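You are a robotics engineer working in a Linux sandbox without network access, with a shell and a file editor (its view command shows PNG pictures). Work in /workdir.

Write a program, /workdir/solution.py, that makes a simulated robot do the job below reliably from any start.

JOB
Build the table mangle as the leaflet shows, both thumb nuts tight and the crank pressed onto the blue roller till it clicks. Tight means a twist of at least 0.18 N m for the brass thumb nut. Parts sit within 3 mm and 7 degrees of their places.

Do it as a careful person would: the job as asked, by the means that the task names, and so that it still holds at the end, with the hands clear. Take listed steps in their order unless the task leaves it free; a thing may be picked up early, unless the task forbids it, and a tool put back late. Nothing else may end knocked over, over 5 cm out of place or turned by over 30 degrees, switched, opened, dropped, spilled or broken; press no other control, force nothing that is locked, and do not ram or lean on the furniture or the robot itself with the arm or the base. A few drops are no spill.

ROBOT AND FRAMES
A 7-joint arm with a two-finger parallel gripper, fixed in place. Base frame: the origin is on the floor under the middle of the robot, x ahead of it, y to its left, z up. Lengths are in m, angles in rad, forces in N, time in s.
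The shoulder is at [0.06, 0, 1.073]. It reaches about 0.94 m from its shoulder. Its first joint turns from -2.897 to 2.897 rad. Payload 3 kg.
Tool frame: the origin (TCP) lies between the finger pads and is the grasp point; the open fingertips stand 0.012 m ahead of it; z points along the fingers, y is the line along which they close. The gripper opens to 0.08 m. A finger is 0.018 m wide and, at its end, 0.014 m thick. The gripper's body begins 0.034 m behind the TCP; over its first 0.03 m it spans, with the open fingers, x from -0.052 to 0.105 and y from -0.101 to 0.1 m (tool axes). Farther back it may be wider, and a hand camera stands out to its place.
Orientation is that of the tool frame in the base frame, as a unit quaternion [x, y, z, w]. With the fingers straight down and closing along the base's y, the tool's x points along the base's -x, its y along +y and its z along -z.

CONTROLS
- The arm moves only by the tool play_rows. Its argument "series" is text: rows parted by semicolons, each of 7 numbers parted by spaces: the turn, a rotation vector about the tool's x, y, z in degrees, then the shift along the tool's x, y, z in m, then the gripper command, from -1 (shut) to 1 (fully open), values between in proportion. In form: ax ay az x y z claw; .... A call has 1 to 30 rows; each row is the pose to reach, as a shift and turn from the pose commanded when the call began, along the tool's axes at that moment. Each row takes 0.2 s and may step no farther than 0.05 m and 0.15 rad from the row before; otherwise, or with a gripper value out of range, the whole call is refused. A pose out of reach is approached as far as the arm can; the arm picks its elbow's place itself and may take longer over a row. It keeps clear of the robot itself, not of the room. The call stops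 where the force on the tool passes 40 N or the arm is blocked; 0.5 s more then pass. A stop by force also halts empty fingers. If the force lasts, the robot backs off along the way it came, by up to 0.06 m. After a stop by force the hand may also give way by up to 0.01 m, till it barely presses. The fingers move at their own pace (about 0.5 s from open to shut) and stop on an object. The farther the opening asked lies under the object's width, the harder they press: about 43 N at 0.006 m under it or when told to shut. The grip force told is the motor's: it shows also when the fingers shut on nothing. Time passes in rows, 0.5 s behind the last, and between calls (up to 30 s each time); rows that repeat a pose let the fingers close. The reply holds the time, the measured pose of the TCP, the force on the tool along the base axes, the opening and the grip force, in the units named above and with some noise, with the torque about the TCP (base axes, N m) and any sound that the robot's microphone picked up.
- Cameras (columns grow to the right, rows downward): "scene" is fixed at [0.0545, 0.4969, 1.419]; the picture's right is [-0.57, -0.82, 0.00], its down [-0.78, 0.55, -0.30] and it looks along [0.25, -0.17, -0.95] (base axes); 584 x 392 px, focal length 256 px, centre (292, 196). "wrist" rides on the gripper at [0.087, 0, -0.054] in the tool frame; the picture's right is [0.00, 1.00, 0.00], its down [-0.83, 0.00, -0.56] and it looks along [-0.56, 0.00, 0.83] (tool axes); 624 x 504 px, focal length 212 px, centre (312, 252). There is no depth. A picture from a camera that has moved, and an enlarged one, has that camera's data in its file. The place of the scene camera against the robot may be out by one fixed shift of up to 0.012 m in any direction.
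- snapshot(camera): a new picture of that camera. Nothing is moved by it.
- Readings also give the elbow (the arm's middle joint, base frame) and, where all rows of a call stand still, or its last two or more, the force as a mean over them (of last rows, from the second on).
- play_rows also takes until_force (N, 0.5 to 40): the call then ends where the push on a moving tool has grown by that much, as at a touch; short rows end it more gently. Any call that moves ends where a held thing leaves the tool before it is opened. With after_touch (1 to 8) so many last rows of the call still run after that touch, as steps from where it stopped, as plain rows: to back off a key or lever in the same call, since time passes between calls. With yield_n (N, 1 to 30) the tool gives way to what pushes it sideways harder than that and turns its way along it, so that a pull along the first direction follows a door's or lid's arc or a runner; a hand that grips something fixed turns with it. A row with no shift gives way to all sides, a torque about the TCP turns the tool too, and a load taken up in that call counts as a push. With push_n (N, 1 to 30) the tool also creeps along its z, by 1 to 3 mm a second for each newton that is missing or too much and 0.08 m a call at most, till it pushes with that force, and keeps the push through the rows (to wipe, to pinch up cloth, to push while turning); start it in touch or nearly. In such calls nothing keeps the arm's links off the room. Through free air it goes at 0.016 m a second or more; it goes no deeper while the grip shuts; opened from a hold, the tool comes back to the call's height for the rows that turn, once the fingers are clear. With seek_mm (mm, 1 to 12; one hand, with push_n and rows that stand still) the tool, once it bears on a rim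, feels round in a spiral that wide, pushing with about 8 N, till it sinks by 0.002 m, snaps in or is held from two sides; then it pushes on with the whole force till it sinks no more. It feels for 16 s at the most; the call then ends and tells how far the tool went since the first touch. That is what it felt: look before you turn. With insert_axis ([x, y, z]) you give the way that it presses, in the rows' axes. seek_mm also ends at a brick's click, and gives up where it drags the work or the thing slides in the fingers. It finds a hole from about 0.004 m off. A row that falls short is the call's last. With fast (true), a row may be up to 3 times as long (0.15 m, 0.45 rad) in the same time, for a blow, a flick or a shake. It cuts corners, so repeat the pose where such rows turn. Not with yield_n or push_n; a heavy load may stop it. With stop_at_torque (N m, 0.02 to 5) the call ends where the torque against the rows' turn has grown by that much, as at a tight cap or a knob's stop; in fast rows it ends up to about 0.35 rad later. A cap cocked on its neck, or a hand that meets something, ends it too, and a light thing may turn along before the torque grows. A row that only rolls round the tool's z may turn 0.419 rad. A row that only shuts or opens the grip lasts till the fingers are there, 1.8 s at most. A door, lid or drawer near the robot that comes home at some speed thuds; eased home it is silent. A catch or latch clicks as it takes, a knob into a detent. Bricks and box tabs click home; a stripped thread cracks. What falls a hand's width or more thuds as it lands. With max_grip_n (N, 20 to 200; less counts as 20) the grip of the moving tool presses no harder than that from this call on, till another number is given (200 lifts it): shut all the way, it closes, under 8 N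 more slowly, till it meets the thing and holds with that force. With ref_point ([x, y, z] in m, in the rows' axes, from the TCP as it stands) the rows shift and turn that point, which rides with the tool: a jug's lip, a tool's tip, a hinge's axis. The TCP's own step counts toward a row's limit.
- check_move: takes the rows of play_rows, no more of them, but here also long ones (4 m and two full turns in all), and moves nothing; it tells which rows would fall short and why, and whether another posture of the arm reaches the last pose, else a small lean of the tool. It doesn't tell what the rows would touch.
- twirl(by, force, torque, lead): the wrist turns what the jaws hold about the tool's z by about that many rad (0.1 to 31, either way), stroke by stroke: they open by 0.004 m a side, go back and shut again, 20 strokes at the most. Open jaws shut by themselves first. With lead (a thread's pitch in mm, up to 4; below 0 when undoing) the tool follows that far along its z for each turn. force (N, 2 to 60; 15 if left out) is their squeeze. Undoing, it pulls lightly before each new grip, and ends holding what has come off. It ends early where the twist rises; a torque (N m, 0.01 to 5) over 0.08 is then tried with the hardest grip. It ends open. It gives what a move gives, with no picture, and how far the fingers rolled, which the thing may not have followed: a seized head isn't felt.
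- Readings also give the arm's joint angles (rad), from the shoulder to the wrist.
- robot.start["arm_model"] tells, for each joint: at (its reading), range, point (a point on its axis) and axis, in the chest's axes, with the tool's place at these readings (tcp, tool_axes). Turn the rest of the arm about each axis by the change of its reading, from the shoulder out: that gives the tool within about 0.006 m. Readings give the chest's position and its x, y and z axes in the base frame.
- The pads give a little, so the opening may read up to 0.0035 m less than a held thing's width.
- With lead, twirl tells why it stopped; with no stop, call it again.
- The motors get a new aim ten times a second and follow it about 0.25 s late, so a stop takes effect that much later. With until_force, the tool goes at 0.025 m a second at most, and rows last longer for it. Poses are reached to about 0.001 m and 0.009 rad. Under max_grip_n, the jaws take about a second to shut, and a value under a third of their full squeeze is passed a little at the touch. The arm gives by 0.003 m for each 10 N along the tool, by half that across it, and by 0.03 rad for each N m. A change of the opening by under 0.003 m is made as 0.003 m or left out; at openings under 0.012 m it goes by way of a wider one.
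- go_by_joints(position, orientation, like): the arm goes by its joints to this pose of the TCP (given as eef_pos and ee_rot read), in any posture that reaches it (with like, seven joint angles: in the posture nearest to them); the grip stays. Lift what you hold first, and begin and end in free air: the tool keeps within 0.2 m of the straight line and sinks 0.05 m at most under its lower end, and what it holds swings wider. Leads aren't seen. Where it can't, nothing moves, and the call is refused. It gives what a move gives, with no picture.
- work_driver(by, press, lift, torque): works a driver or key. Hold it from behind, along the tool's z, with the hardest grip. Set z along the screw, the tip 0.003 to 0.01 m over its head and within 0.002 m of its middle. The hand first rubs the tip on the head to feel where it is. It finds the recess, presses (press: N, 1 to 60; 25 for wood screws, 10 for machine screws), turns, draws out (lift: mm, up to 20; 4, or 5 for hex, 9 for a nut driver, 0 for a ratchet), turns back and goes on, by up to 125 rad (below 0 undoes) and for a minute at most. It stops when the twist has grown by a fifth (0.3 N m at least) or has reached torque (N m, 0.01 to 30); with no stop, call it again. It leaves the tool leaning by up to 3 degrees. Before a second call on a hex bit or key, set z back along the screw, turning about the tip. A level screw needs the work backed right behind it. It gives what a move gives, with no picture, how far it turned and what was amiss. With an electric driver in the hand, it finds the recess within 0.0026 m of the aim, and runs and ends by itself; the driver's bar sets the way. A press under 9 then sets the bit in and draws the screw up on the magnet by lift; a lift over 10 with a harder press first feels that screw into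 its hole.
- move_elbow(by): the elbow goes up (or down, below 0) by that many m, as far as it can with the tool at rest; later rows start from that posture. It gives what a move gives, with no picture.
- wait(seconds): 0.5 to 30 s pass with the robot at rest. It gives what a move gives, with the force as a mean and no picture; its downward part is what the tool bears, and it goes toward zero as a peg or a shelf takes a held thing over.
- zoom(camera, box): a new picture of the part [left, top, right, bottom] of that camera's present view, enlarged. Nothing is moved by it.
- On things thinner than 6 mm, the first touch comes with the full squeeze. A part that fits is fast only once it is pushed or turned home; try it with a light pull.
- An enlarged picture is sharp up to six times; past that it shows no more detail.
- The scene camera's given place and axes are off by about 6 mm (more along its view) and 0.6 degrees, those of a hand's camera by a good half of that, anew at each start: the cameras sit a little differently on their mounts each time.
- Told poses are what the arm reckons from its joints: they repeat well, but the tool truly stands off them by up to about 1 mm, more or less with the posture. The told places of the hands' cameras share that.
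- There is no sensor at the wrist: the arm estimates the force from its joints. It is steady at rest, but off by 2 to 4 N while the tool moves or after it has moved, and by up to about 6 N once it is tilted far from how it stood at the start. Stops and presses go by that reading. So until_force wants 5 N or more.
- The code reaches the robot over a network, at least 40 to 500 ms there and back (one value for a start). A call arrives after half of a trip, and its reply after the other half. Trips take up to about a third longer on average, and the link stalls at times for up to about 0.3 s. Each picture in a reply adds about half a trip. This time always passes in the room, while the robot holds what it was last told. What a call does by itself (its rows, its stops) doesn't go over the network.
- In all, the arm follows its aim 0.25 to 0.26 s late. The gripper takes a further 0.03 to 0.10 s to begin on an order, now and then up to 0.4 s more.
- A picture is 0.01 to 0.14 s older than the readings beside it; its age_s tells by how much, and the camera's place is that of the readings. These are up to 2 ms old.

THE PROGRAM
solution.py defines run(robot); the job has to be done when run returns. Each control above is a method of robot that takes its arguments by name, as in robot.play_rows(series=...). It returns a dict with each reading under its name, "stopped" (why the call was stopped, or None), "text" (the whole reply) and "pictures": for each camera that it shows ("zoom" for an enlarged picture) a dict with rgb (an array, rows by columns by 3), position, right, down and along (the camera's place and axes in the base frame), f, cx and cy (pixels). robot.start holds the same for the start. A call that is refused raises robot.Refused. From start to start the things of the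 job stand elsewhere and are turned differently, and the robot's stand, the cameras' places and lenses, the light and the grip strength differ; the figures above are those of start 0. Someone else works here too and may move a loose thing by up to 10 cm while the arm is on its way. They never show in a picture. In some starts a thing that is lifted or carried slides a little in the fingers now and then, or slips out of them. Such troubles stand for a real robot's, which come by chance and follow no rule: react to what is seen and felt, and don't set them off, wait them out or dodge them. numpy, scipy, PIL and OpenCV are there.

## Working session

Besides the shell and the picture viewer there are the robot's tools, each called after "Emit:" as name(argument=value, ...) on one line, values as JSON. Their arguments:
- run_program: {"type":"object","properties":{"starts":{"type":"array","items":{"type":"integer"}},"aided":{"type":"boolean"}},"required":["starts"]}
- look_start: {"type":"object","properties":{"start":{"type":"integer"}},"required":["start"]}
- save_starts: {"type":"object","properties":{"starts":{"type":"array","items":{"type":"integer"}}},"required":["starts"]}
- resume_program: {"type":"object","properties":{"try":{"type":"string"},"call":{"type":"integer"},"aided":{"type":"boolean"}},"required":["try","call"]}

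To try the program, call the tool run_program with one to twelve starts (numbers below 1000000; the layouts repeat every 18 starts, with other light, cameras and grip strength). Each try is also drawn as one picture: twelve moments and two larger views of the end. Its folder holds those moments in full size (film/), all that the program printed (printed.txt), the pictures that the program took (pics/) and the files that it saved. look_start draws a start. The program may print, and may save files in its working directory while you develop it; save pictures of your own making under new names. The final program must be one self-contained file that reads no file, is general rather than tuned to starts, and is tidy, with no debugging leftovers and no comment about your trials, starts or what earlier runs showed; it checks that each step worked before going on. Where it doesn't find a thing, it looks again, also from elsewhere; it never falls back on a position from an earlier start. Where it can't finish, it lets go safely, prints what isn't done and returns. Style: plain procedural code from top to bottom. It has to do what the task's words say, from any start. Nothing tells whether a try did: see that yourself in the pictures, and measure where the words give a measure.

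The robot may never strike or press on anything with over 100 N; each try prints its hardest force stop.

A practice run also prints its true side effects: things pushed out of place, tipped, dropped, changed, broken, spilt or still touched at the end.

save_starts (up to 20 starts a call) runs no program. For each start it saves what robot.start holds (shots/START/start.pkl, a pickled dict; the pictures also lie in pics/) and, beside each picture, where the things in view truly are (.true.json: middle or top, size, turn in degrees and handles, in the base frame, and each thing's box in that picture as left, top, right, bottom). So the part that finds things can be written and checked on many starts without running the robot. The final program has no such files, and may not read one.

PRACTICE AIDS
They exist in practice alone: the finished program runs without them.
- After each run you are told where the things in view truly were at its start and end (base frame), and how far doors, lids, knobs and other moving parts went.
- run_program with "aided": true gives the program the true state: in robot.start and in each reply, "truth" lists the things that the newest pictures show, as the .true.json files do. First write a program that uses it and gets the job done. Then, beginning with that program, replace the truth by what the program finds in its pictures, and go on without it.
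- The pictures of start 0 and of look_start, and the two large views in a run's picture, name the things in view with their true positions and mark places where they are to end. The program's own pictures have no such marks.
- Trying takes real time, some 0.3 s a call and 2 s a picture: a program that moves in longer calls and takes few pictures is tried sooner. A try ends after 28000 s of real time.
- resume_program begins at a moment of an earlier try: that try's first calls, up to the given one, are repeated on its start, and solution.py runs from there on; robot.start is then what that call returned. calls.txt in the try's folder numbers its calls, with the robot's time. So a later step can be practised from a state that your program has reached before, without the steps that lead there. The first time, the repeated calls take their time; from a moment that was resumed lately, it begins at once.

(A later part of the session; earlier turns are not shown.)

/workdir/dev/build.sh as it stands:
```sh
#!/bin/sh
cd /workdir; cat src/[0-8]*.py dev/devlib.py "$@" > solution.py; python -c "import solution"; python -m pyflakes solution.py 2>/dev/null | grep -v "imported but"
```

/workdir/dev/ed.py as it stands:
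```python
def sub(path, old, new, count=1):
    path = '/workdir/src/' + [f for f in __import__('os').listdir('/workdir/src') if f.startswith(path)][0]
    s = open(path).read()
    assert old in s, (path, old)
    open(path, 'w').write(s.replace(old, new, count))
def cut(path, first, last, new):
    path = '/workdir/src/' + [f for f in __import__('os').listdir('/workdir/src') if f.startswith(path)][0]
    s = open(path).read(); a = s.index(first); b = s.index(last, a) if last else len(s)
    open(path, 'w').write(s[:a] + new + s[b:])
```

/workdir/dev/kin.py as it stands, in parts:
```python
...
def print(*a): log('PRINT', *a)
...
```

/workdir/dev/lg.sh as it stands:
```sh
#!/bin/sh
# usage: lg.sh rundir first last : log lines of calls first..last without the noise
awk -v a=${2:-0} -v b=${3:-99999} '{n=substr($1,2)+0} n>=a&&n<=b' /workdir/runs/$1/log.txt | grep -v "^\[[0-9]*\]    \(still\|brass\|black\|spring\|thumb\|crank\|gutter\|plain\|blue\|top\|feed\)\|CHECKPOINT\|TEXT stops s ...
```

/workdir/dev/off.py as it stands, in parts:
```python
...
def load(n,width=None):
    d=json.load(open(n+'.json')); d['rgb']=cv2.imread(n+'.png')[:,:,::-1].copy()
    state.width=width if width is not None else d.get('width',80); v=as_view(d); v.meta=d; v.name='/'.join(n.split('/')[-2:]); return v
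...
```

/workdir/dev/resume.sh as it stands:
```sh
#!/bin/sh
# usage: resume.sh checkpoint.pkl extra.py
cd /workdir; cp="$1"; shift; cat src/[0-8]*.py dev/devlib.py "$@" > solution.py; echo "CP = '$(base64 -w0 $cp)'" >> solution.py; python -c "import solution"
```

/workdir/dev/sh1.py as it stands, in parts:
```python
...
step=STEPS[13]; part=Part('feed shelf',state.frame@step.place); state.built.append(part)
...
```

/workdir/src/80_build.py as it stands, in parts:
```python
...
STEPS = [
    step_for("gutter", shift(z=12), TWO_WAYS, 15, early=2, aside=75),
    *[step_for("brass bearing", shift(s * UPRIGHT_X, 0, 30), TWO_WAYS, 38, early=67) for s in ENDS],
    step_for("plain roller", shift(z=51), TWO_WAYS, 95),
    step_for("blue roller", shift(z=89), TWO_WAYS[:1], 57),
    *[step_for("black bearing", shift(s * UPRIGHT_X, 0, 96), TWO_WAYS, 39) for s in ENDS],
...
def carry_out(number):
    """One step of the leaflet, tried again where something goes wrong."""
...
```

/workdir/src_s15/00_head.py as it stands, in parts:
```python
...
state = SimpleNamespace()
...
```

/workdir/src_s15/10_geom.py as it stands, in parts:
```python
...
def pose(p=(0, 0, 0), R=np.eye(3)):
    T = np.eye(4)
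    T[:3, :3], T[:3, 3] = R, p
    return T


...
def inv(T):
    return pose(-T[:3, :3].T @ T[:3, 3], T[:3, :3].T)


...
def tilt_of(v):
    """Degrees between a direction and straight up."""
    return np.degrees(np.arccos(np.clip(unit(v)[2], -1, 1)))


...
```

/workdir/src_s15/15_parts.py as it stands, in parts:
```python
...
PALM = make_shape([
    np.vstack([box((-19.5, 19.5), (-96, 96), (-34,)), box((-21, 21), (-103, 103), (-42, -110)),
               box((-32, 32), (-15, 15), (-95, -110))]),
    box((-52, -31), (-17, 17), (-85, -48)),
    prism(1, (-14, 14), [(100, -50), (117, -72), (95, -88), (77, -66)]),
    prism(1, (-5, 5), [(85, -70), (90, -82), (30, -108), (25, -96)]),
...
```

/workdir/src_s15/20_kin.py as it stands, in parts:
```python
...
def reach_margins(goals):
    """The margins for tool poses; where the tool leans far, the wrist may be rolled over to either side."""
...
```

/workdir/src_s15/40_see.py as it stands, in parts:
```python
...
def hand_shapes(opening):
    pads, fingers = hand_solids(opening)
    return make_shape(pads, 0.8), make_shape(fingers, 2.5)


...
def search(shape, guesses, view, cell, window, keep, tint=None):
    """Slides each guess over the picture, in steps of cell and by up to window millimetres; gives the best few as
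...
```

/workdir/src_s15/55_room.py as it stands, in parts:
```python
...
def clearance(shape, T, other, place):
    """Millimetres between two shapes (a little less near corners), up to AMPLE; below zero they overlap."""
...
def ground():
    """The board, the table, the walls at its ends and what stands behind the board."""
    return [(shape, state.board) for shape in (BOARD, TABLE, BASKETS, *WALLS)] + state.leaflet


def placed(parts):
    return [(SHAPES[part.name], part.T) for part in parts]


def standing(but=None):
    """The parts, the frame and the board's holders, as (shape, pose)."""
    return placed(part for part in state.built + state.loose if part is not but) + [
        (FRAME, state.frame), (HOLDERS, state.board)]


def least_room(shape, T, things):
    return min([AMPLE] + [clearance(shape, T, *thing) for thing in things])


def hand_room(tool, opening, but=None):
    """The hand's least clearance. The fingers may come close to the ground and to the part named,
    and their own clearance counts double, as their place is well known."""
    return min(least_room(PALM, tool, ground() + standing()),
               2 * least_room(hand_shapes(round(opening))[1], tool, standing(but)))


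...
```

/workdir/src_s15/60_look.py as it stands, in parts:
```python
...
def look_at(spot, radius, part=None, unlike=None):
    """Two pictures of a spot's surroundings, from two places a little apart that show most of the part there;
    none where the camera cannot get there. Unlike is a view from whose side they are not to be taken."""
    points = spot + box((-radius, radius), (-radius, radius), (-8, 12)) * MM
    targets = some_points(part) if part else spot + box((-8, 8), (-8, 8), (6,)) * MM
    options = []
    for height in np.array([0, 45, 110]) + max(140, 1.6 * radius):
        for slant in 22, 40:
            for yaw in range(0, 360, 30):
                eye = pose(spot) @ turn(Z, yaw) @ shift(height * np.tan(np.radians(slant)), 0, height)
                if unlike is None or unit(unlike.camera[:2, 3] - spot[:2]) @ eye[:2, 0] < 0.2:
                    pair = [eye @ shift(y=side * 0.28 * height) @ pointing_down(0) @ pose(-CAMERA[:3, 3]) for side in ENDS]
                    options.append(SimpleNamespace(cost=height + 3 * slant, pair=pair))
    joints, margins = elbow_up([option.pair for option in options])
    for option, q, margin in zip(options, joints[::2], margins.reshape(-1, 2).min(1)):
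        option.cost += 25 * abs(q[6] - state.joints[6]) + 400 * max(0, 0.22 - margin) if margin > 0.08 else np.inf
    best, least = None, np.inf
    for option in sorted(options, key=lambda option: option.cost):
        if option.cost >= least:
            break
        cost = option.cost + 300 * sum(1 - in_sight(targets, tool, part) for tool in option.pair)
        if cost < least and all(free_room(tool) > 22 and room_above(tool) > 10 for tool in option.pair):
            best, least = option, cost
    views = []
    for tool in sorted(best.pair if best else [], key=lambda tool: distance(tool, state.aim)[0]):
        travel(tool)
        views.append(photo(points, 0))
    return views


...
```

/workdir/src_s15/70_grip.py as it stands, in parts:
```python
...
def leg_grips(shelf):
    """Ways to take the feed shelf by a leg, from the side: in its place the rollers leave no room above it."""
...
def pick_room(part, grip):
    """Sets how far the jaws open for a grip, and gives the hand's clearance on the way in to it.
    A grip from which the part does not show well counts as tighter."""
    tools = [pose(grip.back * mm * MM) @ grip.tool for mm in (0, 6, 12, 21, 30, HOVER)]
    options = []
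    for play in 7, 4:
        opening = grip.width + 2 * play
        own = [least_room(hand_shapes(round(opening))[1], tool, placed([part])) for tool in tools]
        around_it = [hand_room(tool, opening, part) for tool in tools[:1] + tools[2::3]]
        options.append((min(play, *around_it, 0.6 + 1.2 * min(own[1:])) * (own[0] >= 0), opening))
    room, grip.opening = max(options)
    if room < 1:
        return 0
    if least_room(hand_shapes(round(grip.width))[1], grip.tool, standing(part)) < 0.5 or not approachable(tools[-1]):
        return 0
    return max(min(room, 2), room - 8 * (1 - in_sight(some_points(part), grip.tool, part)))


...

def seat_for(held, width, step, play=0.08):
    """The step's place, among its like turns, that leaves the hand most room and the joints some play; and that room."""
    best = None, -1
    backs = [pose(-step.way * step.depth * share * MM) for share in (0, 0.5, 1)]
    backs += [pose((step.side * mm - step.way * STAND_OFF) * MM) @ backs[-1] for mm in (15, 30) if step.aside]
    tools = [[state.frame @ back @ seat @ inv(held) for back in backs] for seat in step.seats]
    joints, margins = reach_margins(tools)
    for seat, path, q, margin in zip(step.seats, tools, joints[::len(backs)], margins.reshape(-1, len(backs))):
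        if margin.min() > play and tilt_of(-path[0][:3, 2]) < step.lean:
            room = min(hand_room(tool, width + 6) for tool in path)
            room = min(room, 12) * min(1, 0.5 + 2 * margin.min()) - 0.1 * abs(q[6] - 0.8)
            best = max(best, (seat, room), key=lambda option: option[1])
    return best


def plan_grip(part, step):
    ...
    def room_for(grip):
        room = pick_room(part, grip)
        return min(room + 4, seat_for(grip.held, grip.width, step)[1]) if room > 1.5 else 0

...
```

```bash
cd /workdir; python - <<'E'
exec(open('dev/ed.py').read())
sub('70','def seat_for(held, width, step, play=0.08):','def seat_for(held, width, step, play=0.08, but=None):')
sub('70','room = min(hand_room(tool, width + 6) for tool in path)','room = min(hand_room(tool, width + 6, but) for tool in path)')
sub('70','seat_for(grip.held, grip.width, step)[1]) if room > 1.5 else 0','seat_for(grip.held, grip.width, step, but=part)[1]) if room > 1.5 else 0')
E
python dev/sh1.py | sed -n 7,13p | cut -c1-200
python - <<'E'
exec(open('/workdir/dev/off.py').read())
d=pickle.load(open('runs/049_start133/cp598.pkl','rb'))
print(d.keys(), d['loose'][0][0], len(d['built']))
for l in open('runs/049_start133/replies.txt'):
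    if l.startswith('636 '):
        import re
        p=json.loads(re.search(r'eef_pos: (\[[^\]]*\])',l).group(1)); q=json.loads(re.search(r'ee_rot: (\[[^\]]*\])',l).group(1))
d['aim']=pose(p,Rotation.from_quat(q).as_matrix()); d['loose']=[]; d['built'].append(('feed shelf',d['frame']@STEPS[13].place)); d['calls']=636; d['opening']=26; d['way_back']=None
pickle.dump(d,open('runs/049_start133/cp636.pkl','wb'))
E
cat > dev/t_shelf.py <<'E'
_inspect = inspect
def inspect():
    carry_out(13); _inspect()
E
sh dev/resume.sh runs/049_start133/cp636.pkl dev/t_shelf.py; head -3 runs/049_start133/calls.txt; grep -n "^63[5-7]" runs/049_start133/calls.txt | cut -c1-120
```

```text
None
[65.  0. 29.] 1 0 [np.float64(-18.9), np.float64(-15.6), np.float64(-12.3), np.float64(-6.0), np.float64(1.8), np.float64(8.7)] 21.45037608422455 True -1 [np.float64(-18.9), np.float64(-11.3), np.floa
[-65.   0.  29.] 1 1.718352048746312 [np.float64(1.7), np.float64(7.7), np.float64(11.9), np.float64(16.1), 30, 30] 30 True -1 [np.float64(16.5), np.float64(22.0), np.float64(27.4), np.float64(27.4), 
[-65.   0.  27.] 14 2.941281874930062 [np.float64(3.2), np.float64(7.1), np.float64(10.1), np.float64(16.7), np.float64(27.5), 30] 30 True -1 [np.float64(17.1), np.float64(21.2), np.float64(28.0), 30,
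[65.  0. 27.] 15 0 [np.float64(-6.2), np.float64(-0.2), np.float64(5.6), np.float64(13.9), np.float64(19.7), np.float64(21.9)] 30 True -1 [np.float64(-6.2), np.float64(-1.1), np.float64(3.7), np.float
dict_keys(['mount', 'frame', 'aim', 'opening', 'focal', 'arm', 'shoulder', 'grey', 'calls', 'way_back', 'faults', 'surveys', 'unfound', 'joints', 'failed', 'leaflet', 'board', 'built', 'loose', 'held', 'truth', 'slipped']) feed shelf 13
1 2.0 s play_rows
2 2.1 s zoom
3 5.0 s play_rows
635:635 1375.1 s play_rows
636:636 1376.9 s play_rows
637:637 1382.3 s play_rows
```

```bash
cd /workdir; cat >> dev/sh1.py <<'E'
for g in leg_grips(part):
    print(g.point, seat_for(g.held,g.width,step,but=part)[1], pick_room(part,g))
    for seat in step.seats:
        tool=state.frame@seat@inv(g.held)
        print('   ', tilt_of(-tool[:3,2]), reach_margins([tool])[1], least_room(PALM,tool,standing()), least_room(PALM,tool,standing(part)), least_room(hand_shapes(22)[1],tool,standing(part)))
E
python dev/sh1.py | tail -12
```

```text
[65.  0. 29.] -1 0
    62.0127035506942 [0.52] -15.56206633891425 -15.56206633891425 6.836135753410064
    61.98729654488073 [0.12] -26.96524749879208 -26.96524749879208 -16.982203693445413
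[-65.   0.  29.] -1 1.718352048746312
    62.010625127135754 [0.57] -1.1139085627064547 16.61344060708729 6.8361357533402725
    61.98937541844382 [0.22] -28.359310157105188 -28.359310157105188 -16.53814499835605
[-65.   0.  27.] 0.9668641865309819 2.941281874930062
    62.01207756963427 [0.24] 1.0877804533080577 17.210360084023545 6.943409390162941
    61.98792266991361 [-1.] -25.60302796909095 -25.60302796909095 -11.112261381762599
[65.  0. 27.] -1 0
    62.01310006414043 [0.18] -1.781214541439771 -1.781214541439771 6.943409390236646
    61.98689993647433 [-1.] -25.603027968817837 -25.603027968817837 -11.50261566464799
```

```bash
cd /workdir; grep -n "hand_room" src/*.py | cut -c1-150; python - <<'E'
exec(open('dev/ed.py').read())
sub('55','''    """The hand's least clearance. The fingers may come close to the ground and to the part named,
    and their own clearance counts double, as their place is well known."""
    return min(least_room(PALM, tool, ground() + standing()),
               2 * least_room(hand_shapes(round(opening))[1], tool, standing(but)))
''','''    """The hand's least clearance from all but one part. The fingers may come close to the ground,
    and their own clearance counts double, as their place is well known."""
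    return min(least_room(PALM, tool, ground() + standing(but)),
               2 * least_room(hand_shapes(round(opening))[1], tool, standing(but)))
''')
sub('70','''    options = []
    for play in 7, 4:
''','''    palm, options = least_room(PALM, grip.tool, placed([part])), []
    for play in 7, 4:
''')
sub('70','options.append((min(play, *around_it,','options.append((min(play, palm, *around_it,')
E
python dev/sh1.py | sed -n 7,13p | cut -c1-100; sh dev/resume.sh runs/049_start133/cp636.pkl dev/t_shelf.py
```

```text
src/55_room.py:42:def hand_room(tool, opening, but=None):
src/70_grip.py:120:        around_it = [hand_room(tool, opening, part) for tool in tools[:1] + tools[2::3]]
src/70_grip.py:152:            room = min(hand_room(tool, width + 6, but) for tool in path)
(array([-65.,   0.,  29.]), 30, np.float64(1.718352048746312))
0 16.516543636640222 -6.06298290959293
10 22.006461536622208 -3.0920075079957017
20 27.39677495597931 3.590654285961586
30 27.38287410738245 3.3702313050397863
38 24.54646297274071 3.3992945264965795
[65.  0. 29.] 1 0 [np.float64(-18.9), np.float64(-15.6), np.float64(-12.3), np.float64(-6.0), np.flo
```

Emit:
resume_program(try="049_start133", call=636, aided=true)

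```text
start 133: the program ran to its end; ended at 1539 s after 116 calls; force stops 0; side effects: none; picture: runs/050_start133/film.png
truly, at the start (base frame, m): table mangle frame middle [0.663, -0.001, 0.808], turned -91.0 degrees; mangle gutter middle [0.49, 0.002, 0.737], turned -91.0 degrees; plain roller middle [0.68, -0.316, 0.748], turned -179.0 degrees; drive roller middle [0.605, -0.327, 0.748], turned 177.0 degrees; brass bearing middle [0.489, 0.314, 0.736], turned -149.0 degrees; black bearing middle [0.573, 0.303, 0.741], turned -174.0 degrees; coil spring middle [0.613, 0.17, 0.741], turned -91.0 degrees; brass bearing middle [0.416, -0.032, 0.736], turned 89.0 degrees; black bearing middle [0.527, 0.134, 0.741], turned 66.0 degrees; coil spring middle [0.446, 0.379, 0.741], turned -155.0 degrees; mangle top bar middle [0.731, 0.244, 0.742], turned -91.0 degrees; feed shelf middle [0.496, 0.232, 0.757], turned 179.0 degrees; brass thumb nut middle [0.614, 0.367, 0.737], turned 87.0 degrees; brass thumb nut middle [0.415, 0.105, 0.737], turned -57.0 degrees; black roller crank middle [0.477, -0.264, 0.739], turned -3.0 degrees; grey work board middle [0.559, -0.029, 0.732], turned -91.0 degrees
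truly, at the end (base frame, m): table mangle frame middle [0.663, -0.001, 0.808], turned -91.0 degrees; mangle gutter middle [0.673, 0.0, 0.749], turned -91.0 degrees; plain roller middle [0.672, -0.002, 0.78], turned -1.0 degrees; drive roller middle [0.672, -0.013, 0.818], turned 179.0 degrees; black bearing middle [0.67, -0.102, 0.837], turned -91.0 degrees; black bearing middle [0.673, 0.098, 0.837], turned 89.0 degrees; mangle top bar middle [0.672, -0.001, 0.876], turned 89.0 degrees; feed shelf middle [0.62, 0.0, 0.769], turned 89.0 degrees; brass thumb nut middle [0.65, -0.101, 0.879], turned 27.0 degrees; brass thumb nut middle [0.694, 0.098, 0.879], turned -78.0 degrees; black roller crank middle [0.669, -0.157, 0.79], turned 178.0 degrees; grey work board middle [0.56, -0.029, 0.732], turned -91.0 degrees
Trying again: the feed shelf does not sit as it should.
The mangle is built.
```

```bash
cd /workdir; sh dev/lg.sh 050_start133 636 760 170 | head -50
```

```text
[636] ===== 13 feed shelf
[641] SITS feed shelf 0.94 [-2.   2.5 11.5] 5.8 truth [-2.3  3.4 12.1] T5 frame [0.  0.3 0.5]
[645] SITS feed shelf 0.90 [-2.5  2.2 11. ] 5.8 truth [-2.3  3.4 12.1] T5 frame [0.6 0.1 0.2]
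[645] TROUBLE the feed shelf does not sit as it should
[649] match feed shelf 0.86 [ -2. -50.  52.] lean 6 truth feed shelf T5 [-0.8  0.1 -0.7]
[649] grip feed shelf [-65.   0.  29.] [ 0.91 -0.42  0.  ] tilt 62 30
[651] hover fit 0.93 [ 0.4  0.2  0.2 -0.3 -0.4  0. ]
[653] feel 30.0 left -0.5 F [-0.1 -0.9  0.3] None [ 0.3  0.2 -0.5 -0.5 -0.  -0.3]
[654] gripped w 14.5 of 16.0 F [ 0.  -1.8 -0.8] [-0.1 -0.3  0.4 -0.1  0.  -0.4]
[655] swung 0.88/0.88 [-0.7  0.3 -0.4 -0.1 -0.1  0.1]
[655] in hand 0.88/0.95 w 14.5 [-0.7  0.3 -0.4 -0.1 -0.1  0.1] [-0.8  0.1  0.5 -0.   0.8  0.3]
[656] seat room 11.9
[658] swung 0.90/0.76 [ 1.1 -0.   0.3 -0.2  1.2  0.1]
[658] in hand 0.90/0.95 w 14.5 [ 0.   0.  -0.  -0.2  0.1  0.1] [ 0.2  0.  -0.1 -0.3  0.3  0.2]
[659] frame here 0.88 [ 0.4 -0.   0.7  0.   0.  -0. ]
[665] feel 48.0 left 0.4 F [-0.4 -1.3 -0.4] None [-0.4 -0.4  0.1  0.   0.1 -0.1]
[666] frame here 0.87 [ 0.3 -0.2  0.6  0.1 -0.   0. ]
[668] feel 29.8 left 17.2 F [-0.4 -1.8  1.4] STOP [-0.2 -0.1 17.2  0.  -0.  -0.1]
[671] feel 17.2 left 0.3 F [ 0.5 -1.2 -0.4] None [ 0.1 -0.3  0.3 -0.   0.1 -0. ]
[678] SITS feed shelf 0.96 [ 0.1 -0.1 -0.5] 0.2 truth [-0.2  0.5  0.1] T0 frame [0.1 0.1 0.3]
[682] SITS blue roller 0.88 [-2.7  0.5 -0.9] 0.1 truth [-2.9  0.2 -0. ] T90 frame [0.  0.1 0.3]
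[687] SITS blue roller 0.92 [-2.7 -0.  -0.9] 0.4 truth [-2.9  0.2 -0. ] T90 frame [ 0.1 -0.1 -0.3]
[687] CENTRE blue roller [-2.66 -0.02 -0.85]
[691] feel 30.0 left -0.4 F [1.6 0.6 0. ] None [-0.3 -0.2 -0.2 -0.2 -0.1 -0.1]
[692] gripped w 21.3 of 22.0 F [1.5 0.6 0.5] [-0.2  0.2  0.1 -0.1  0.2 -0.1]
[702] SITS blue roller 0.87 [ 0.1  0.3 -0.7] 0.2 truth [ 0.1  0.2 -0. ] T90 frame [0.2 0.2 0.3]
[707] SITS gutter 0.91 [-0.3  0.6 -0.1] 0.9 truth [-1.2  1.   1. ] T0 frame [-0.1 -0.2  0.3]
[711] SITS brass bearing 0.94 [-0.6  0.3  0.5] 0.5 truth [-0.2  0.1 -0.9] T0 frame [-0.1  0.1  0.3]
[715] SITS brass bearing 0.92 [ 0.3  0.3 -0.5] 1.4 truth [-0.2  0.8 -0.9] T0 frame [0.1 0.5 0.8]
[719] SITS plain roller 0.86 [ 0.5 -0.1 -0.4] 0.3 truth [ 0.8  0.  -0. ] T90 frame [ 0.  -0.1  0. ]
[723] SITS blue roller 0.84 [ 0.   0.  -0.4] 0.2 truth [ 0.1  0.2 -0. ] T90 frame [ 0.2  0.  -0.2]
[727] SITS black bearing 0.91 [ 0.8 -1.1 -1.1] 4.1 truth [ 0.8 -0.8 -0. ] T5 frame [ 0.1 -0.   0.1]
[731] SITS black bearing 0.96 [ 0.8 -0.6 -0.4] 4.7 truth [ 0.9 -0.1  0. ] T5 frame [ 0.  -0.   0.2]
[735] SITS top bar 0.82 [-0.1  0.2  1.2] 0.5 truth [-0.2  0.   0. ] T0 frame [ 0.3 -0.2 -0.4]
[739] SITS thumb nut 0.95 [-0.3 -0.2  1.4] 0.5 truth [ 0.4  0.2 -0. ] T0 frame [ 0.8 -0.2  0. ]
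[743] SITS thumb nut 0.96 [-0.   0.2 -0.1] 0.8 truth [ 0.2 -0.1  0. ] T0 frame [ 0.4 -0.2  1.3]
[747] SITS crank 0.80 [ 0.1 -0.4  0.1] 0.5 truth [ -0.6 -28.4 -28. ] T90 frame [0.1 0.2 0.5]
[751] SITS feed shelf 0.95 [ 0.2 -0.1 -0.6] 0.2 truth [-0.2  0.5  0.1] T0 frame [0.1 0.3 0.5]
[752] END [] cpu 14 t 1539.1
```

```bash
cd /workdir; sh dev/build.sh; tail -2 solution.py | cut -c1-100
```

```text
def report():
    log('END', state.faults, 'cpu %.0f' % time.process_time(), 't', state.reply['t'])
```

Emit:
run_program(starts=[136,137,138,139,140,141,142,143,144,145,146,147], aided=true)

```text
start 136: the program ran to its end; ended at 2025 s after 917 calls; force stops 0; side effects: none; picture: runs/051_start136/film.png
truly, at the start (base frame, m): table mangle frame middle [0.49, 0.52, 0.808], turned -46.0 degrees; mangle gutter middle [0.443, 0.246, 0.737], turned -32.0 degrees; plain roller middle [0.725, 0.309, 0.748], turned -134.0 degrees; drive roller middle [0.679, 0.249, 0.748], turned -138.0 degrees; brass bearing middle [0.226, 0.584, 0.736], turned -69.0 degrees; black bearing middle [0.294, 0.59, 0.741], turned 31.0 degrees; coil spring middle [0.334, 0.605, 0.741], turned -46.0 degrees; brass bearing middle [0.134, 0.667, 0.736], turned -31.0 degrees; black bearing middle [0.052, 0.544, 0.732], turned 54.0 degrees; coil spring middle [0.377, 0.474, 0.741], turned 9.0 degrees; mangle top bar middle [0.331, 0.707, 0.742], turned 125.0 degrees; feed shelf middle [0.156, 0.558, 0.757], turned -46.0 degrees; brass thumb nut middle [0.23, 0.453, 0.737], turned 138.0 degrees; brass thumb nut middle [0.357, 0.515, 0.737], turned -76.0 degrees; black roller crank middle [0.498, 0.337, 0.739], turned -123.0 degrees; grey work board middle [0.437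, 0.427, 0.732], turned -46.0 degrees
truly, at the end (base frame, m): table mangle frame middle [0.489, 0.519, 0.808], turned -46.0 degrees; mangle gutter middle [0.494, 0.527, 0.749], turned -46.0 degrees; plain roller middle [0.495, 0.526, 0.78], turned -136.0 degrees; drive roller middle [0.504, 0.517, 0.818], turned -136.0 degrees; brass bearing middle [0.425, 0.598, 0.766], turned 134.0 degrees; black bearing middle [0.425, 0.597, 0.837], turned -46.0 degrees; brass bearing middle [0.566, 0.453, 0.766], turned -46.0 degrees; black bearing middle [0.564, 0.454, 0.837], turned 134.0 degrees; mangle top bar middle [0.495, 0.526, 0.876], turned -46.0 degrees; feed shelf middle [0.458, 0.489, 0.769], turned -46.0 degrees; brass thumb nut middle [0.551, 0.44, 0.879], turned -17.0 degrees; brass thumb nut middle [0.44, 0.611, 0.879], turned -122.0 degrees; black roller crank middle [0.605, 0.414, 0.79], turned 45.0 degrees; grey work board middle [0.437, 0.427, 0.732], turned -46.0 degrees; mangle leaflet middle [0.647, 0.687, 0.853], turned -39.0 degrees
Trying again: the black bearing did not go in.
Trying again: the black bearing did not go in.
Trying again: the crank did not go in.
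The mangle is built.

start 137: the program ran to its end; ended at 1601 s after 704 calls; force stops 0; side effects: none; picture: runs/051_start137/film.png
truly, at the start (base frame, m): table mangle frame middle [0.411, -0.459, 0.808], turned -135.0 degrees; mangle gutter middle [0.187, -0.447, 0.737], turned 72.0 degrees; plain roller middle [0.203, -0.696, 0.748], turned 136.0 degrees; drive roller middle [0.142, -0.651, 0.748], turned 133.0 degrees; brass bearing middle [0.233, -0.232, 0.732], turned 60.0 degrees; black bearing middle [0.562, -0.056, 0.741], turned -135.0 degrees; coil spring middle [0.495, -0.301, 0.741], turned -135.0 degrees; brass bearing middle [0.486, -0.171, 0.736], turned 36.0 degrees; black bearing middle [0.695, -0.148, 0.738], turned 104.0 degrees; coil spring middle [0.443, -0.019, 0.728], turned 46.0 degrees; mangle top bar middle [0.615, -0.288, 0.742], turned -135.0 degrees; feed shelf middle [0.414, -0.15, 0.757], turned 47.0 degrees; brass thumb nut middle [0.514, -0.133, 0.737], turned 172.0 degrees; brass thumb nut middle [0.434, -0.27, 0.737], turned 142.0 degrees; black roller crank middle [0.047, -0.629, 0.739], turned -32.0 degrees; grey work board middle [0.318, -0.407, 0.732], turned -135.0 degrees
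truly, at the end (base frame, m): table mangle frame middle [0.411, -0.458, 0.808], turned -135.0 degrees; plain roller middle [0.418, -0.464, 0.78], turned -45.0 degrees; drive roller middle [0.41, -0.472, 0.818], turned 135.0 degrees; brass bearing middle [0.346, -0.535, 0.766], turned 45.0 degrees; black bearing middle [0.489, -0.395, 0.837], turned -135.0 degrees; brass bearing middle [0.489, -0.394, 0.766], turned -135.0 degrees; black bearing middle [0.347, -0.534, 0.837], turned 45.0 degrees; mangle top bar middle [0.418, -0.465, 0.876], turned -135.0 degrees; feed shelf middle [0.382, -0.427, 0.769], turned -135.0 degrees; brass thumb nut middle [0.332, -0.521, 0.879], turned -113.0 degrees; brass thumb nut middle [0.503, -0.409, 0.879], turned 113.0 degrees; black roller crank middle [0.308, -0.575, 0.789], turned -45.0 degrees; grey work board middle [0.318, -0.406, 0.732], turned -135.0 degrees; mangle leaflet middle [0.52, -0.623, 0.853], turned -137.0 degrees
The mangle is built.

start 138: the program ran to its end; ended at 3860 s after 1482 calls; force stops 0; side effects: none; picture: runs/051_start138/film.png
truly, at the start (base frame, m): table mangle frame middle [0.518, 0.49, 0.808], turned -45.0 degrees; mangle gutter middle [0.481, 0.233, 0.737], turned -164.0 degrees; plain roller middle [0.757, 0.283, 0.748], turned -134.0 degrees; drive roller middle [0.712, 0.222, 0.748], turned -137.0 degrees; brass bearing middle [0.371, 0.298, 0.736], turned -141.0 degrees; black bearing middle [0.343, 0.397, 0.741], turned -7.0 degrees; coil spring middle [0.361, 0.573, 0.741], turned -45.0 degrees; brass bearing middle [0.171, 0.61, 0.736], turned 12.0 degrees; black bearing middle [0.213, 0.388, 0.737], turned 146.0 degrees; coil spring middle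 [0.23, 0.696, 0.741], turned 116.0 degrees; mangle top bar middle [0.346, 0.693, 0.742], turned -45.0 degrees; feed shelf middle [0.145, 0.5, 0.757], turned -45.0 degrees; brass thumb nut middle [0.278, 0.366, 0.737], turned -159.0 degrees; brass thumb nut middle [0.102, 0.673, 0.732], turned 50.0 degrees; black roller crank middle [0.639, 0.119, 0.739], turned -146.0 degrees
truly, at the end (base frame, m): table mangle frame middle [0.518, 0.49, 0.808], turned -45.0 degrees; mangle gutter middle [0.524, 0.498, 0.749], turned 135.0 degrees; plain roller middle [0.525, 0.496, 0.78], turned 45.0 degrees; drive roller middle [0.532, 0.49, 0.818], turned -134.0 degrees; brass bearing middle [0.454, 0.566, 0.766], turned 135.0 degrees; black bearing middle [0.454, 0.566, 0.837], turned -45.0 degrees; brass bearing middle [0.595, 0.426, 0.766], turned -45.0 degrees; black bearing middle [0.594, 0.426, 0.837], turned 135.0 degrees; mangle top bar middle [0.525, 0.496, 0.876], turned 135.0 degrees; feed shelf middle [0.145, 0.5, 0.757], turned -45.0 degrees; brass thumb nut middle [0.468, 0.581, 0.879], turned -172.0 degrees; brass thumb nut middle [0.121, 0.691, 0.728], turned 55.0 degrees; black roller crank middle [0.639, 0.119, 0.739], turned -146.0 degrees; grey work board middle [0.467, 0.396, 0.732], turned -45.0 degrees; mangle leaflet middle [0.642, 0.678, 0.853], turned -34.0 degrees
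Trying again: the thumb nut has slipped out of the fingers.
Trying again: the thumb nut could not be laid handy.
Trying again: the thumb nut is no longer where it was.
Trying again: the thumb nut could not be laid handy.
Trying again: the thumb nut is no longer where it was.
Trying again: the thumb nut could not be laid handy.
Trying again: the thumb nut is no longer where it was.
Trying again: the thumb nut is no longer where it was.
Not done: the thumb nut could not be fitted; still to be fitted: thumb nut, crank, feed shelf.

start 139: the program ran to its end; ended at 1721 s after 702 calls; force stops 0; side effects: none; picture: runs/051_start139/film.png
truly, at the start (base frame, m): table mangle frame middle [0.448, 0.561, 0.808], turned -45.0 degrees; mangle gutter middle [0.368, 0.385, 0.737], turned 142.0 degrees; plain roller middle [0.686, 0.354, 0.748], turned -133.0 degrees; drive roller middle [0.641, 0.292, 0.748], turned -137.0 degrees; brass bearing middle [0.448, 0.426, 0.736], turned -62.0 degrees; black bearing middle [0.24, 0.522, 0.741], turned 99.0 degrees; coil spring middle [0.29, 0.643, 0.741], turned -45.0 degrees; brass bearing middle [0.194, 0.74, 0.736], turned 59.0 degrees; black bearing middle [0.115, 0.53, 0.741], turned 52.0 degrees; coil spring middle [0.337, 0.537, 0.741], turned 96.0 degrees; mangle top bar middle [0.276, 0.764, 0.742], turned -45.0 degrees; feed shelf middle [0.059, 0.649, 0.757], turned -25.0 degrees; brass thumb nut middle [0.199, 0.461, 0.737], turned 171.0 degrees; brass thumb nut middle [0.14, 0.796, 0.737], turned 67.0 degrees; black roller crank middle [0.301, 0.356, 0.739], turned -42.0 degrees
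truly, at the end (base frame, m): table mangle frame middle [0.448, 0.561, 0.808], turned -45.0 degrees; mangle gutter middle [0.454, 0.567, 0.749], turned -45.0 degrees; plain roller middle [0.454, 0.566, 0.78], turned 45.0 degrees; drive roller middle [0.463, 0.559, 0.818], turned -135.0 degrees; brass bearing middle [0.383, 0.638, 0.766], turned -45.0 degrees; black bearing middle [0.384, 0.638, 0.837], turned 135.0 degrees; brass bearing middle [0.525, 0.496, 0.766], turned 135.0 degrees; black bearing middle [0.524, 0.496, 0.837], turned 135.0 degrees; mangle top bar middle [0.455, 0.567, 0.876], turned 135.0 degrees; feed shelf middle [0.418, 0.531, 0.769], turned -45.0 degrees; brass thumb nut middle [0.398, 0.652, 0.879], turned 128.0 degrees; brass thumb nut middle [0.511, 0.482, 0.879], turned -53.0 degrees; black roller crank middle [0.566, 0.458, 0.79], turned 45.0 degrees; grey work board middle [0.396, 0.467, 0.732], turned -45.0 degrees; mangle leaflet middle [0.587, 0.736, 0.853], turned -54.0 degrees
Trying again: the gutter has slipped out of the fingers.
Trying again: the hand has no room to put the black bearing in as it holds it.
Trying again: the hand has no room to put the black bearing in as it holds it.
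Trying again: the black bearing has slipped out of the fingers.
The mangle is built.

start 140: the program ran to its end; ended at 1646 s after 726 calls; force stops 0; side effects: none; picture: runs/051_start140/film.png
truly, at the start (base frame, m): table mangle frame middle [0.373, 0.483, 0.808], turned -44.0 degrees; mangle gutter middle [0.252, 0.359, 0.737], turned -44.0 degrees; plain roller middle [0.614, 0.278, 0.748], turned -132.0 degrees; drive roller middle [0.569, 0.216, 0.748], turned -136.0 degrees; brass bearing middle [0.212, 0.315, 0.736], turned 78.0 degrees; black bearing middle [-0.038, 0.566, 0.741], turned -94.0 degrees; coil spring middle [0.215, 0.564, 0.741], turned -44.0 degrees; brass bearing middle [-0.049, 0.636, 0.736], turned 178.0 degrees; black bearing middle [0.053, 0.53, 0.741], turned -113.0 degrees; coil spring middle [-0.013, 0.494, 0.741], turned 167.0 degrees; mangle top bar middle [0.2, 0.684, 0.742], turned -44.0 degrees; feed shelf middle [0.103, 0.398, 0.757], turned -54.0 degrees; brass thumb nut middle [0.04, 0.715, 0.737], turned -19.0 degrees; brass thumb nut middle [0.083, 0.694, 0.737], turned -44.0 degrees; black roller crank middle [0.353, 0.361, 0.739], turned -45.0 degrees
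truly, at the end (base frame, m): table mangle frame middle [0.374, 0.483, 0.808], turned -45.0 degrees; plain roller middle [0.38, 0.489, 0.78], turned 45.0 degrees; drive roller middle [0.388, 0.481, 0.818], turned -135.0 degrees; brass bearing middle [0.309, 0.56, 0.766], turned -45.0 degrees; black bearing middle [0.451, 0.419, 0.837], turned -45.0 degrees; brass bearing middle [0.452, 0.419, 0.766], turned 136.0 degrees; black bearing middle [0.308, 0.559, 0.837], turned 135.0 degrees; mangle top bar middle [0.38, 0.489, 0.876], turned 135.0 degrees; feed shelf middle [0.344, 0.452, 0.769], turned 136.0 degrees; brass thumb nut middle [0.437, 0.405, 0.879], turned -92.0 degrees; brass thumb nut middle [0.323, 0.574, 0.879], turned -77.0 degrees; black roller crank middle [0.492, 0.381, 0.79], turned 45.0 degrees; grey work board middle [0.323, 0.388, 0.732], turned -44.0 degrees; mangle leaflet middle [0.554, 0.642, 0.853], turned -49.0 degrees
Trying again: the brass bearing has slipped out of the fingers.
Trying again: the hand has no room to put the plain roller in as it holds it.
Trying again: the hand has no room to put the plain roller in as it holds it.
The mangle is built.

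start 141: the program ran to its end; ended at 1729 s after 667 calls; force stops 0; side effects: none; picture: runs/051_start141/film.png
truly, at the start (base frame, m): table mangle frame middle [0.483, 0.525, 0.808], turned -45.0 degrees; mangle gutter middle [0.361, 0.403, 0.737], turned -45.0 degrees; plain roller middle [0.721, 0.318, 0.748], turned -134.0 degrees; drive roller middle [0.676, 0.257, 0.748], turned -137.0 degrees; brass bearing middle [0.215, 0.395, 0.733], turned -23.0 degrees; black bearing middle [0.204, 0.469, 0.741], turned 73.0 degrees; coil spring middle [0.325, 0.608, 0.741], turned -45.0 degrees; brass bearing middle [0.32, 0.351, 0.736], turned 155.0 degrees; black bearing middle [0.11, 0.712, 0.741], turned -68.0 degrees; coil spring middle [0.262, 0.362, 0.741], turned -13.0 degrees; mangle top bar middle [0.311, 0.728, 0.742], turned -45.0 degrees; feed shelf middle [0.08, 0.667, 0.753], turned 136.0 degrees; brass thumb nut middle [0.211, 0.588, 0.737], turned 31.0 degrees; brass thumb nut middle [0.151, 0.547, 0.737], turned -13.0 degrees; black roller crank middle [0.578, 0.243, 0.739], turned 131.0 degrees; grey work board middle [0.431, 0.431, 0.732], turned -45.0 degrees
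truly, at the end (base frame, m): table mangle frame middle [0.482, 0.525, 0.808], turned -45.0 degrees; mangle gutter middle [0.488, 0.532, 0.749], turned -45.0 degrees; plain roller middle [0.488, 0.531, 0.78], turned 45.0 degrees; drive roller middle [0.497, 0.523, 0.818], turned -135.0 degrees; brass bearing middle [0.56, 0.46, 0.766], turned -46.0 degrees; black bearing middle [0.418, 0.601, 0.837], turned -45.0 degrees; brass bearing middle [0.418, 0.603, 0.766], turned -46.0 degrees; black bearing middle [0.558, 0.46, 0.837], turned -45.0 degrees; mangle top bar middle [0.488, 0.531, 0.876], turned 135.0 degrees; feed shelf middle [0.451, 0.494, 0.769], turned 135.0 degrees; brass thumb nut middle [0.432, 0.616, 0.879], turned 10.0 degrees; brass thumb nut middle [0.545, 0.446, 0.879], turned -94.0 degrees; black roller crank middle [0.6, 0.421, 0.789], turned 45.0 degrees; grey work board middle [0.431, 0.431, 0.732], turned -45.0 degrees; mangle leaflet middle [0.632, 0.721, 0.853], turned -27.0 degrees
The mangle is built.

start 142: the program ran to its end; ended at 1956 s after 754 calls; force stops 0; side effects: none; picture: runs/051_start142/film.png
truly, at the start (base frame, m): table mangle frame middle [0.518, 0.419, 0.808], turned -45.0 degrees; mangle gutter middle [0.438, 0.344, 0.737], turned -45.0 degrees; plain roller middle [0.757, 0.212, 0.748], turned -134.0 degrees; drive roller middle [0.712, 0.151, 0.748], turned -137.0 degrees; brass bearing middle [0.2, 0.336, 0.732], turned -150.0 degrees; black bearing middle [0.277, 0.574, 0.741], turned -178.0 degrees; coil spring middle [0.361, 0.502, 0.741], turned -45.0 degrees; brass bearing middle [0.269, 0.495, 0.736], turned -40.0 degrees; black bearing middle [0.334, 0.36, 0.741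], turned 57.0 degrees; coil spring middle [0.286, 0.383, 0.741], turned 163.0 degrees; mangle top bar middle [0.346, 0.622, 0.742], turned -45.0 degrees; feed shelf middle [0.162, 0.465, 0.757], turned -9.0 degrees; brass thumb nut middle [0.298, 0.31, 0.737], turned 69.0 degrees; brass thumb nut middle [0.102, 0.604, 0.732], turned 37.0 degrees; black roller crank middle [0.546, 0.069, 0.739], turned 34.0 degrees
truly, at the end (base frame, m): table mangle frame middle [0.518, 0.419, 0.808], turned -45.0 degrees; mangle gutter middle [0.525, 0.425, 0.749], turned -45.0 degrees; plain roller middle [0.524, 0.426, 0.78], turned 45.0 degrees; drive roller middle [0.534, 0.417, 0.818], turned -135.0 degrees; brass bearing middle [0.595, 0.355, 0.766], turned 134.0 degrees; black bearing middle [0.594, 0.355, 0.837], turned 135.0 degrees; brass bearing middle [0.453, 0.497, 0.766], turned 135.0 degrees; black bearing middle [0.454, 0.495, 0.837], turned -45.0 degrees; mangle top bar middle [0.525, 0.426, 0.876], turned 135.0 degrees; feed shelf middle [0.488, 0.389, 0.769], turned -45.0 degrees; brass thumb nut middle [0.468, 0.51, 0.879], turned 78.0 degrees; brass thumb nut middle [0.581, 0.341, 0.879], turned 1.0 degrees; black roller crank middle [0.637, 0.315, 0.789], turned 45.0 degrees; grey work board middle [0.467, 0.325, 0.732], turned -45.0 degrees; mangle leaflet middle [0.632, 0.642, 0.853], turned -34.0 degrees
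Trying again: the jaws did not close on the part as they should.
Trying again: it found no way there; nothing moved.
Trying again: the hand has no room to put the thumb nut in as it holds it.
The mangle is built.

start 143: the program ran to its end; ended at 2044 s after 882 calls; force stops 0; side effects: none; picture: runs/051_start143/film.png
truly, at the start (base frame, m): table mangle frame middle [0.472, -0.456, 0.808], turned -135.0 degrees; mangle gutter middle [0.208, -0.436, 0.737], turned 131.0 degrees; plain roller middle [0.263, -0.693, 0.748], turned 137.0 degrees; drive roller middle [0.202, -0.648, 0.748], turned 133.0 degrees; brass bearing middle [0.422, -0.273, 0.736], turned 19.0 degrees; black bearing middle [0.354, -0.287, 0.741], turned 54.0 degrees; coil spring middle [0.555, -0.299, 0.741], turned -135.0 degrees; brass bearing middle [0.598, -0.204, 0.736], turned -7.0 degrees; black bearing middle [0.384, -0.194, 0.741], turned -146.0 degrees; coil spring middle [0.673, -0.095, 0.741], turned 148.0 degrees; mangle top bar middle [0.675, -0.285, 0.742], turned -135.0 degrees; feed shelf middle [0.557, -0.104, 0.757], turned 47.0 degrees; brass thumb nut middle [0.668, -0.198, 0.737], turned -23.0 degrees; brass thumb nut middle [0.728, -0.139, 0.737], turned 37.0 degrees; black roller crank middle [0.329, -0.401, 0.739], turned -72.0 degrees; grey work board middle [0.378, -0.404, 0.732], turned -135.0 degrees
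truly, at the end (base frame, m): table mangle frame middle [0.471, -0.455, 0.808], turned -135.0 degrees; mangle gutter middle [0.479, -0.461, 0.749], turned 45.0 degrees; plain roller middle [0.477, -0.462, 0.78], turned -45.0 degrees; drive roller middle [0.469, -0.471, 0.818], turned 135.0 degrees; brass bearing middle [0.549, -0.391, 0.766], turned 45.0 degrees; black bearing middle [0.548, -0.391, 0.837], turned -135.0 degrees; brass bearing middle [0.407, -0.533, 0.766], turned 45.0 degrees; black bearing middle [0.407, -0.531, 0.837], turned -135.0 degrees; mangle top bar middle [0.478, -0.461, 0.876], turned 45.0 degrees; feed shelf middle [0.441, -0.425, 0.769], turned -135.0 degrees; brass thumb nut middle [0.563, -0.405, 0.879], turned -68.0 degrees; brass thumb nut middle [0.393, -0.518, 0.879], turned -17.0 degrees; black roller crank middle [0.367, -0.573, 0.789], turned -43.0 degrees; grey work board middle [0.378, -0.404, 0.732], turned -135.0 degrees
Trying again: the spring has slipped out of the fingers.
Trying again: the spring has slipped out of the fingers.
Trying again: the feed shelf has slipped out of the fingers.
Trying again: the spring has slipped out of the fingers.
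Trying again: the feed shelf has slipped out of the fingers.
Trying again: the feed shelf keeps sliding in the fingers.
Trying again: the feed shelf does not lie in the hand as it should.
The mangle is built.

start 144: the program ran to its end; ended at 1446 s after 714 calls; force stops 0; side effects: none; picture: runs/051_start144/film.png
truly, at the start (base frame, m): table mangle frame middle [0.483, 0.525, 0.808], turned -45.0 degrees; mangle gutter middle [0.407, 0.332, 0.737], turned -172.0 degrees; plain roller middle [0.721, 0.318, 0.748], turned -133.0 degrees; drive roller middle [0.676, 0.257, 0.748], turned -137.0 degrees; brass bearing middle [0.231, 0.585, 0.736], turned 159.0 degrees; black bearing middle [0.153, 0.683, 0.745], turned 179.0 degrees; coil spring middle [0.325, 0.608, 0.741], turned -45.0 degrees; brass bearing middle [0.226, 0.409, 0.736], turned 44.0 degrees; black bearing middle [0.124, 0.734, 0.741], turned 31.0 degrees; coil spring middle [0.081, 0.653, 0.741], turned 24.0 degrees; mangle top bar middle [0.298, 0.759, 0.742], turned -39.0 degrees; feed shelf middle [0.148, 0.559, 0.757], turned -45.0 degrees; brass thumb nut middle [0.069, 0.711, 0.73], turned 50.0 degrees; brass thumb nut middle [0.302, 0.552, 0.737], turned -6.0 degrees; black roller crank middle [0.508, 0.134, 0.74], turned -172.0 degrees
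truly, at the end (base frame, m): table mangle frame middle [0.483, 0.525, 0.808], turned -45.0 degrees; mangle gutter middle [0.489, 0.531, 0.749], turned 135.0 degrees; plain roller middle [0.489, 0.531, 0.78], turned 45.0 degrees; drive roller middle [0.498, 0.523, 0.818], turned -135.0 degrees; brass bearing middle [0.56, 0.461, 0.766], turned 135.0 degrees; black bearing middle [0.419, 0.601, 0.837], turned 135.0 degrees; brass bearing middle [0.419, 0.602, 0.766], turned -45.0 degrees; black bearing middle [0.559, 0.461, 0.837], turned -45.0 degrees; mangle top bar middle [0.49, 0.532, 0.876], turned -45.0 degrees; feed shelf middle [0.453, 0.495, 0.769], turned -45.0 degrees; brass thumb nut middle [0.546, 0.447, 0.879], turned -91.0 degrees; brass thumb nut middle [0.433, 0.616, 0.879], turned -55.0 degrees; black roller crank middle [0.601, 0.422, 0.79], turned 45.0 degrees; grey work board middle [0.431, 0.431, 0.732], turned -45.0 degrees
Trying again: the gutter has slipped out of the fingers.
Trying again: the black bearing has slipped out of the fingers.
Trying again: the thumb nut has slipped out of the fingers.
The mangle is built.

start 145: the program ran to its end; ended at 1406 s after 663 calls; force stops 1, the hardest at 40 N; side effects: none; picture: runs/051_start145/film.png
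truly, at the start (base frame, m): table mangle frame middle [0.518, 0.49, 0.808], turned -45.0 degrees; mangle gutter middle [0.458, 0.24, 0.737], turned 46.0 degrees; plain roller middle [0.757, 0.283, 0.748], turned -133.0 degrees; drive roller middle [0.712, 0.222, 0.748], turned -136.0 degrees; brass bearing middle [0.272, 0.624, 0.736], turned -20.0 degrees; black bearing middle [0.371, 0.503, 0.741], turned 81.0 degrees; coil spring middle [0.361, 0.573, 0.741], turned -45.0 degrees; brass bearing middle [0.219, 0.682, 0.736], turned -105.0 degrees; black bearing middle [0.345, 0.373, 0.741], turned 20.0 degrees; coil spring middle [0.154, 0.588, 0.741], turned 74.0 degrees; mangle top bar middle [0.346, 0.693, 0.742], turned -45.0 degrees; feed shelf middle [0.221, 0.47, 0.757], turned 172.0 degrees; brass thumb nut middle [0.103, 0.545, 0.737], turned -159.0 degrees; brass thumb nut middle [0.176, 0.723, 0.737], turned 80.0 degrees; black roller crank middle [0.3, 0.319, 0.735], turned 143.0 degrees; grey work board middle [0.467, 0.396, 0.732], turned -45.0 degrees
truly, at the end (base frame, m): table mangle frame middle [0.518, 0.49, 0.808], turned -45.0 degrees; mangle gutter middle [0.524, 0.496, 0.749], turned -45.0 degrees; plain roller middle [0.524, 0.496, 0.78], turned 45.0 degrees; drive roller middle [0.533, 0.488, 0.818], turned -135.0 degrees; brass bearing middle [0.454, 0.567, 0.766], turned 134.0 degrees; black bearing middle [0.595, 0.426, 0.837], turned 135.0 degrees; brass bearing middle [0.595, 0.426, 0.766], turned -45.0 degrees; black bearing middle [0.454, 0.566, 0.837], turned -45.0 degrees; mangle top bar middle [0.524, 0.496, 0.876], turned 135.0 degrees; feed shelf middle [0.487, 0.46, 0.769], turned 135.0 degrees; brass thumb nut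 middle [0.468, 0.581, 0.879], turned 135.0 degrees; brass thumb nut middle [0.581, 0.411, 0.879], turned 2.0 degrees; black roller crank middle [0.636, 0.387, 0.789], turned 45.0 degrees; grey work board middle [0.467, 0.396, 0.732], turned -45.0 degrees; mangle leaflet middle [0.647, 0.624, 0.853], turned -46.0 degrees
The mangle is built.

start 146: the program ran to its end; ended at 1900 s after 814 calls; force stops 0; side effects: none; picture: runs/051_start146/film.png
truly, at the start (base frame, m): table mangle frame middle [0.613, 0.03, 0.808], turned -90.0 degrees; mangle gutter middle [0.453, 0.087, 0.737], turned 82.0 degrees; plain roller middle [0.635, -0.285, 0.748], turned -178.0 degrees; drive roller middle [0.56, -0.296, 0.748], turned 178.0 degrees; brass bearing middle [0.363, 0.004, 0.736], turned 67.0 degrees; black bearing middle [0.325, 0.349, 0.736], turned 176.0 degrees; coil spring middle [0.56, 0.2, 0.741], turned -90.0 degrees; brass bearing middle [0.466, 0.297, 0.736], turned 45.0 degrees; black bearing middle [0.462, 0.423, 0.741], turned 167.0 degrees; coil spring middle [0.468, 0.242, 0.741], turned 78.0 degrees; mangle top bar middle [0.635, 0.295, 0.742], turned -90.0 degrees; feed shelf middle [0.4, 0.29, 0.757], turned -90.0 degrees; brass thumb nut middle [0.327, 0.304, 0.73], turned 99.0 degrees; brass thumb nut middle [0.545, 0.427, 0.737], turned -25.0 degrees; black roller crank middle [0.49, -0.094, 0.739], turned 7.0 degrees; grey work board middle [0.51, 0.0, 0.732], turned -90.0 degrees
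truly, at the end (base frame, m): table mangle frame middle [0.614, 0.03, 0.808], turned -90.0 degrees; mangle gutter middle [0.623, 0.03, 0.749], turned 90.0 degrees; plain roller middle [0.622, 0.03, 0.78], turned 0.0 degrees; drive roller middle [0.623, 0.018, 0.818], turned 180.0 degrees; black bearing middle [0.623, -0.07, 0.837], turned 90.0 degrees; brass bearing middle [0.623, 0.131, 0.766], turned -90.0 degrees; black bearing middle [0.622, 0.13, 0.837], turned 90.0 degrees; mangle top bar middle [0.622, 0.031, 0.876], turned 90.0 degrees; feed shelf middle [0.571, 0.031, 0.769], turned -90.0 degrees; brass thumb nut middle [0.602, -0.07, 0.879], turned 128.0 degrees; brass thumb nut middle [0.643, 0.13, 0.879], turned -80.0 degrees; black roller crank middle [0.623, -0.126, 0.79], turned 0.0 degrees; grey work board middle [0.51, 0.0, 0.732], turned -90.0 degrees
Trying again: the brass bearing has slipped out of the fingers.
Trying again: the brass bearing has slipped out of the fingers.
Trying again: the brass bearing is no longer where it was.
Trying again: the brass bearing has slipped out of the fingers.
The mangle is built.

start 147: the program ran to its end; ended at 1446 s after 694 calls; force stops 0; side effects: none; picture: runs/051_start147/film.png
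truly, at the start (base frame, m): table mangle frame middle [0.491, 0.515, 0.808], turned -44.0 degrees; mangle gutter middle [0.352, 0.359, 0.737], turned 11.0 degrees; plain roller middle [0.731, 0.31, 0.748], turned -132.0 degrees; drive roller middle [0.687, 0.248, 0.748], turned -136.0 degrees; brass bearing middle [0.287, 0.526, 0.736], turned -123.0 degrees; black bearing middle [0.288, 0.452, 0.741], turned 23.0 degrees; coil spring middle [0.332, 0.596, 0.741], turned -44.0 degrees; brass bearing middle [0.268, 0.6, 0.736], turned -3.0 degrees; black bearing middle [0.164, 0.458, 0.741], turned 76.0 degrees; coil spring middle [0.231, 0.545, 0.741], turned 175.0 degrees; mangle top bar middle [0.316, 0.716, 0.742], turned -44.0 degrees; feed shelf middle [0.095, 0.562, 0.757], turned 157.0 degrees; brass thumb nut middle [0.149, 0.667, 0.737], turned -179.0 degrees; brass thumb nut middle [0.153, 0.731, 0.737], turned -170.0 degrees; black roller crank middle [0.611, 0.23, 0.739], turned -56.0 degrees
truly, at the end (base frame, m): table mangle frame middle [0.49, 0.514, 0.808], turned -44.0 degrees; mangle gutter middle [0.496, 0.521, 0.749], turned -44.0 degrees; plain roller middle [0.496, 0.52, 0.78], turned 46.0 degrees; drive roller middle [0.505, 0.512, 0.818], turned -134.0 degrees; black bearing middle [0.425, 0.59, 0.837], turned -44.0 degrees; brass bearing middle [0.568, 0.451, 0.766], turned -46.0 degrees; black bearing middle [0.568, 0.45, 0.837], turned 136.0 degrees; coil spring middle [0.566, 0.449, 0.851], turned -146.0 degrees; mangle top bar middle [0.496, 0.52, 0.876], turned 136.0 degrees; feed shelf middle [0.46, 0.484, 0.769], turned -44.0 degrees; brass thumb nut middle [0.439, 0.605, 0.879], turned 7.0 degrees; brass thumb nut middle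 [0.554, 0.437, 0.879], turned 103.0 degrees; black roller crank middle [0.61, 0.412, 0.79], turned 46.0 degrees; grey work board middle [0.44, 0.42, 0.732], turned -44.0 degrees; mangle leaflet middle [0.725, 0.569, 0.853], turned -49.0 degrees
Trying again: the thumb nut has slipped out of the fingers.
The mangle is built.
```

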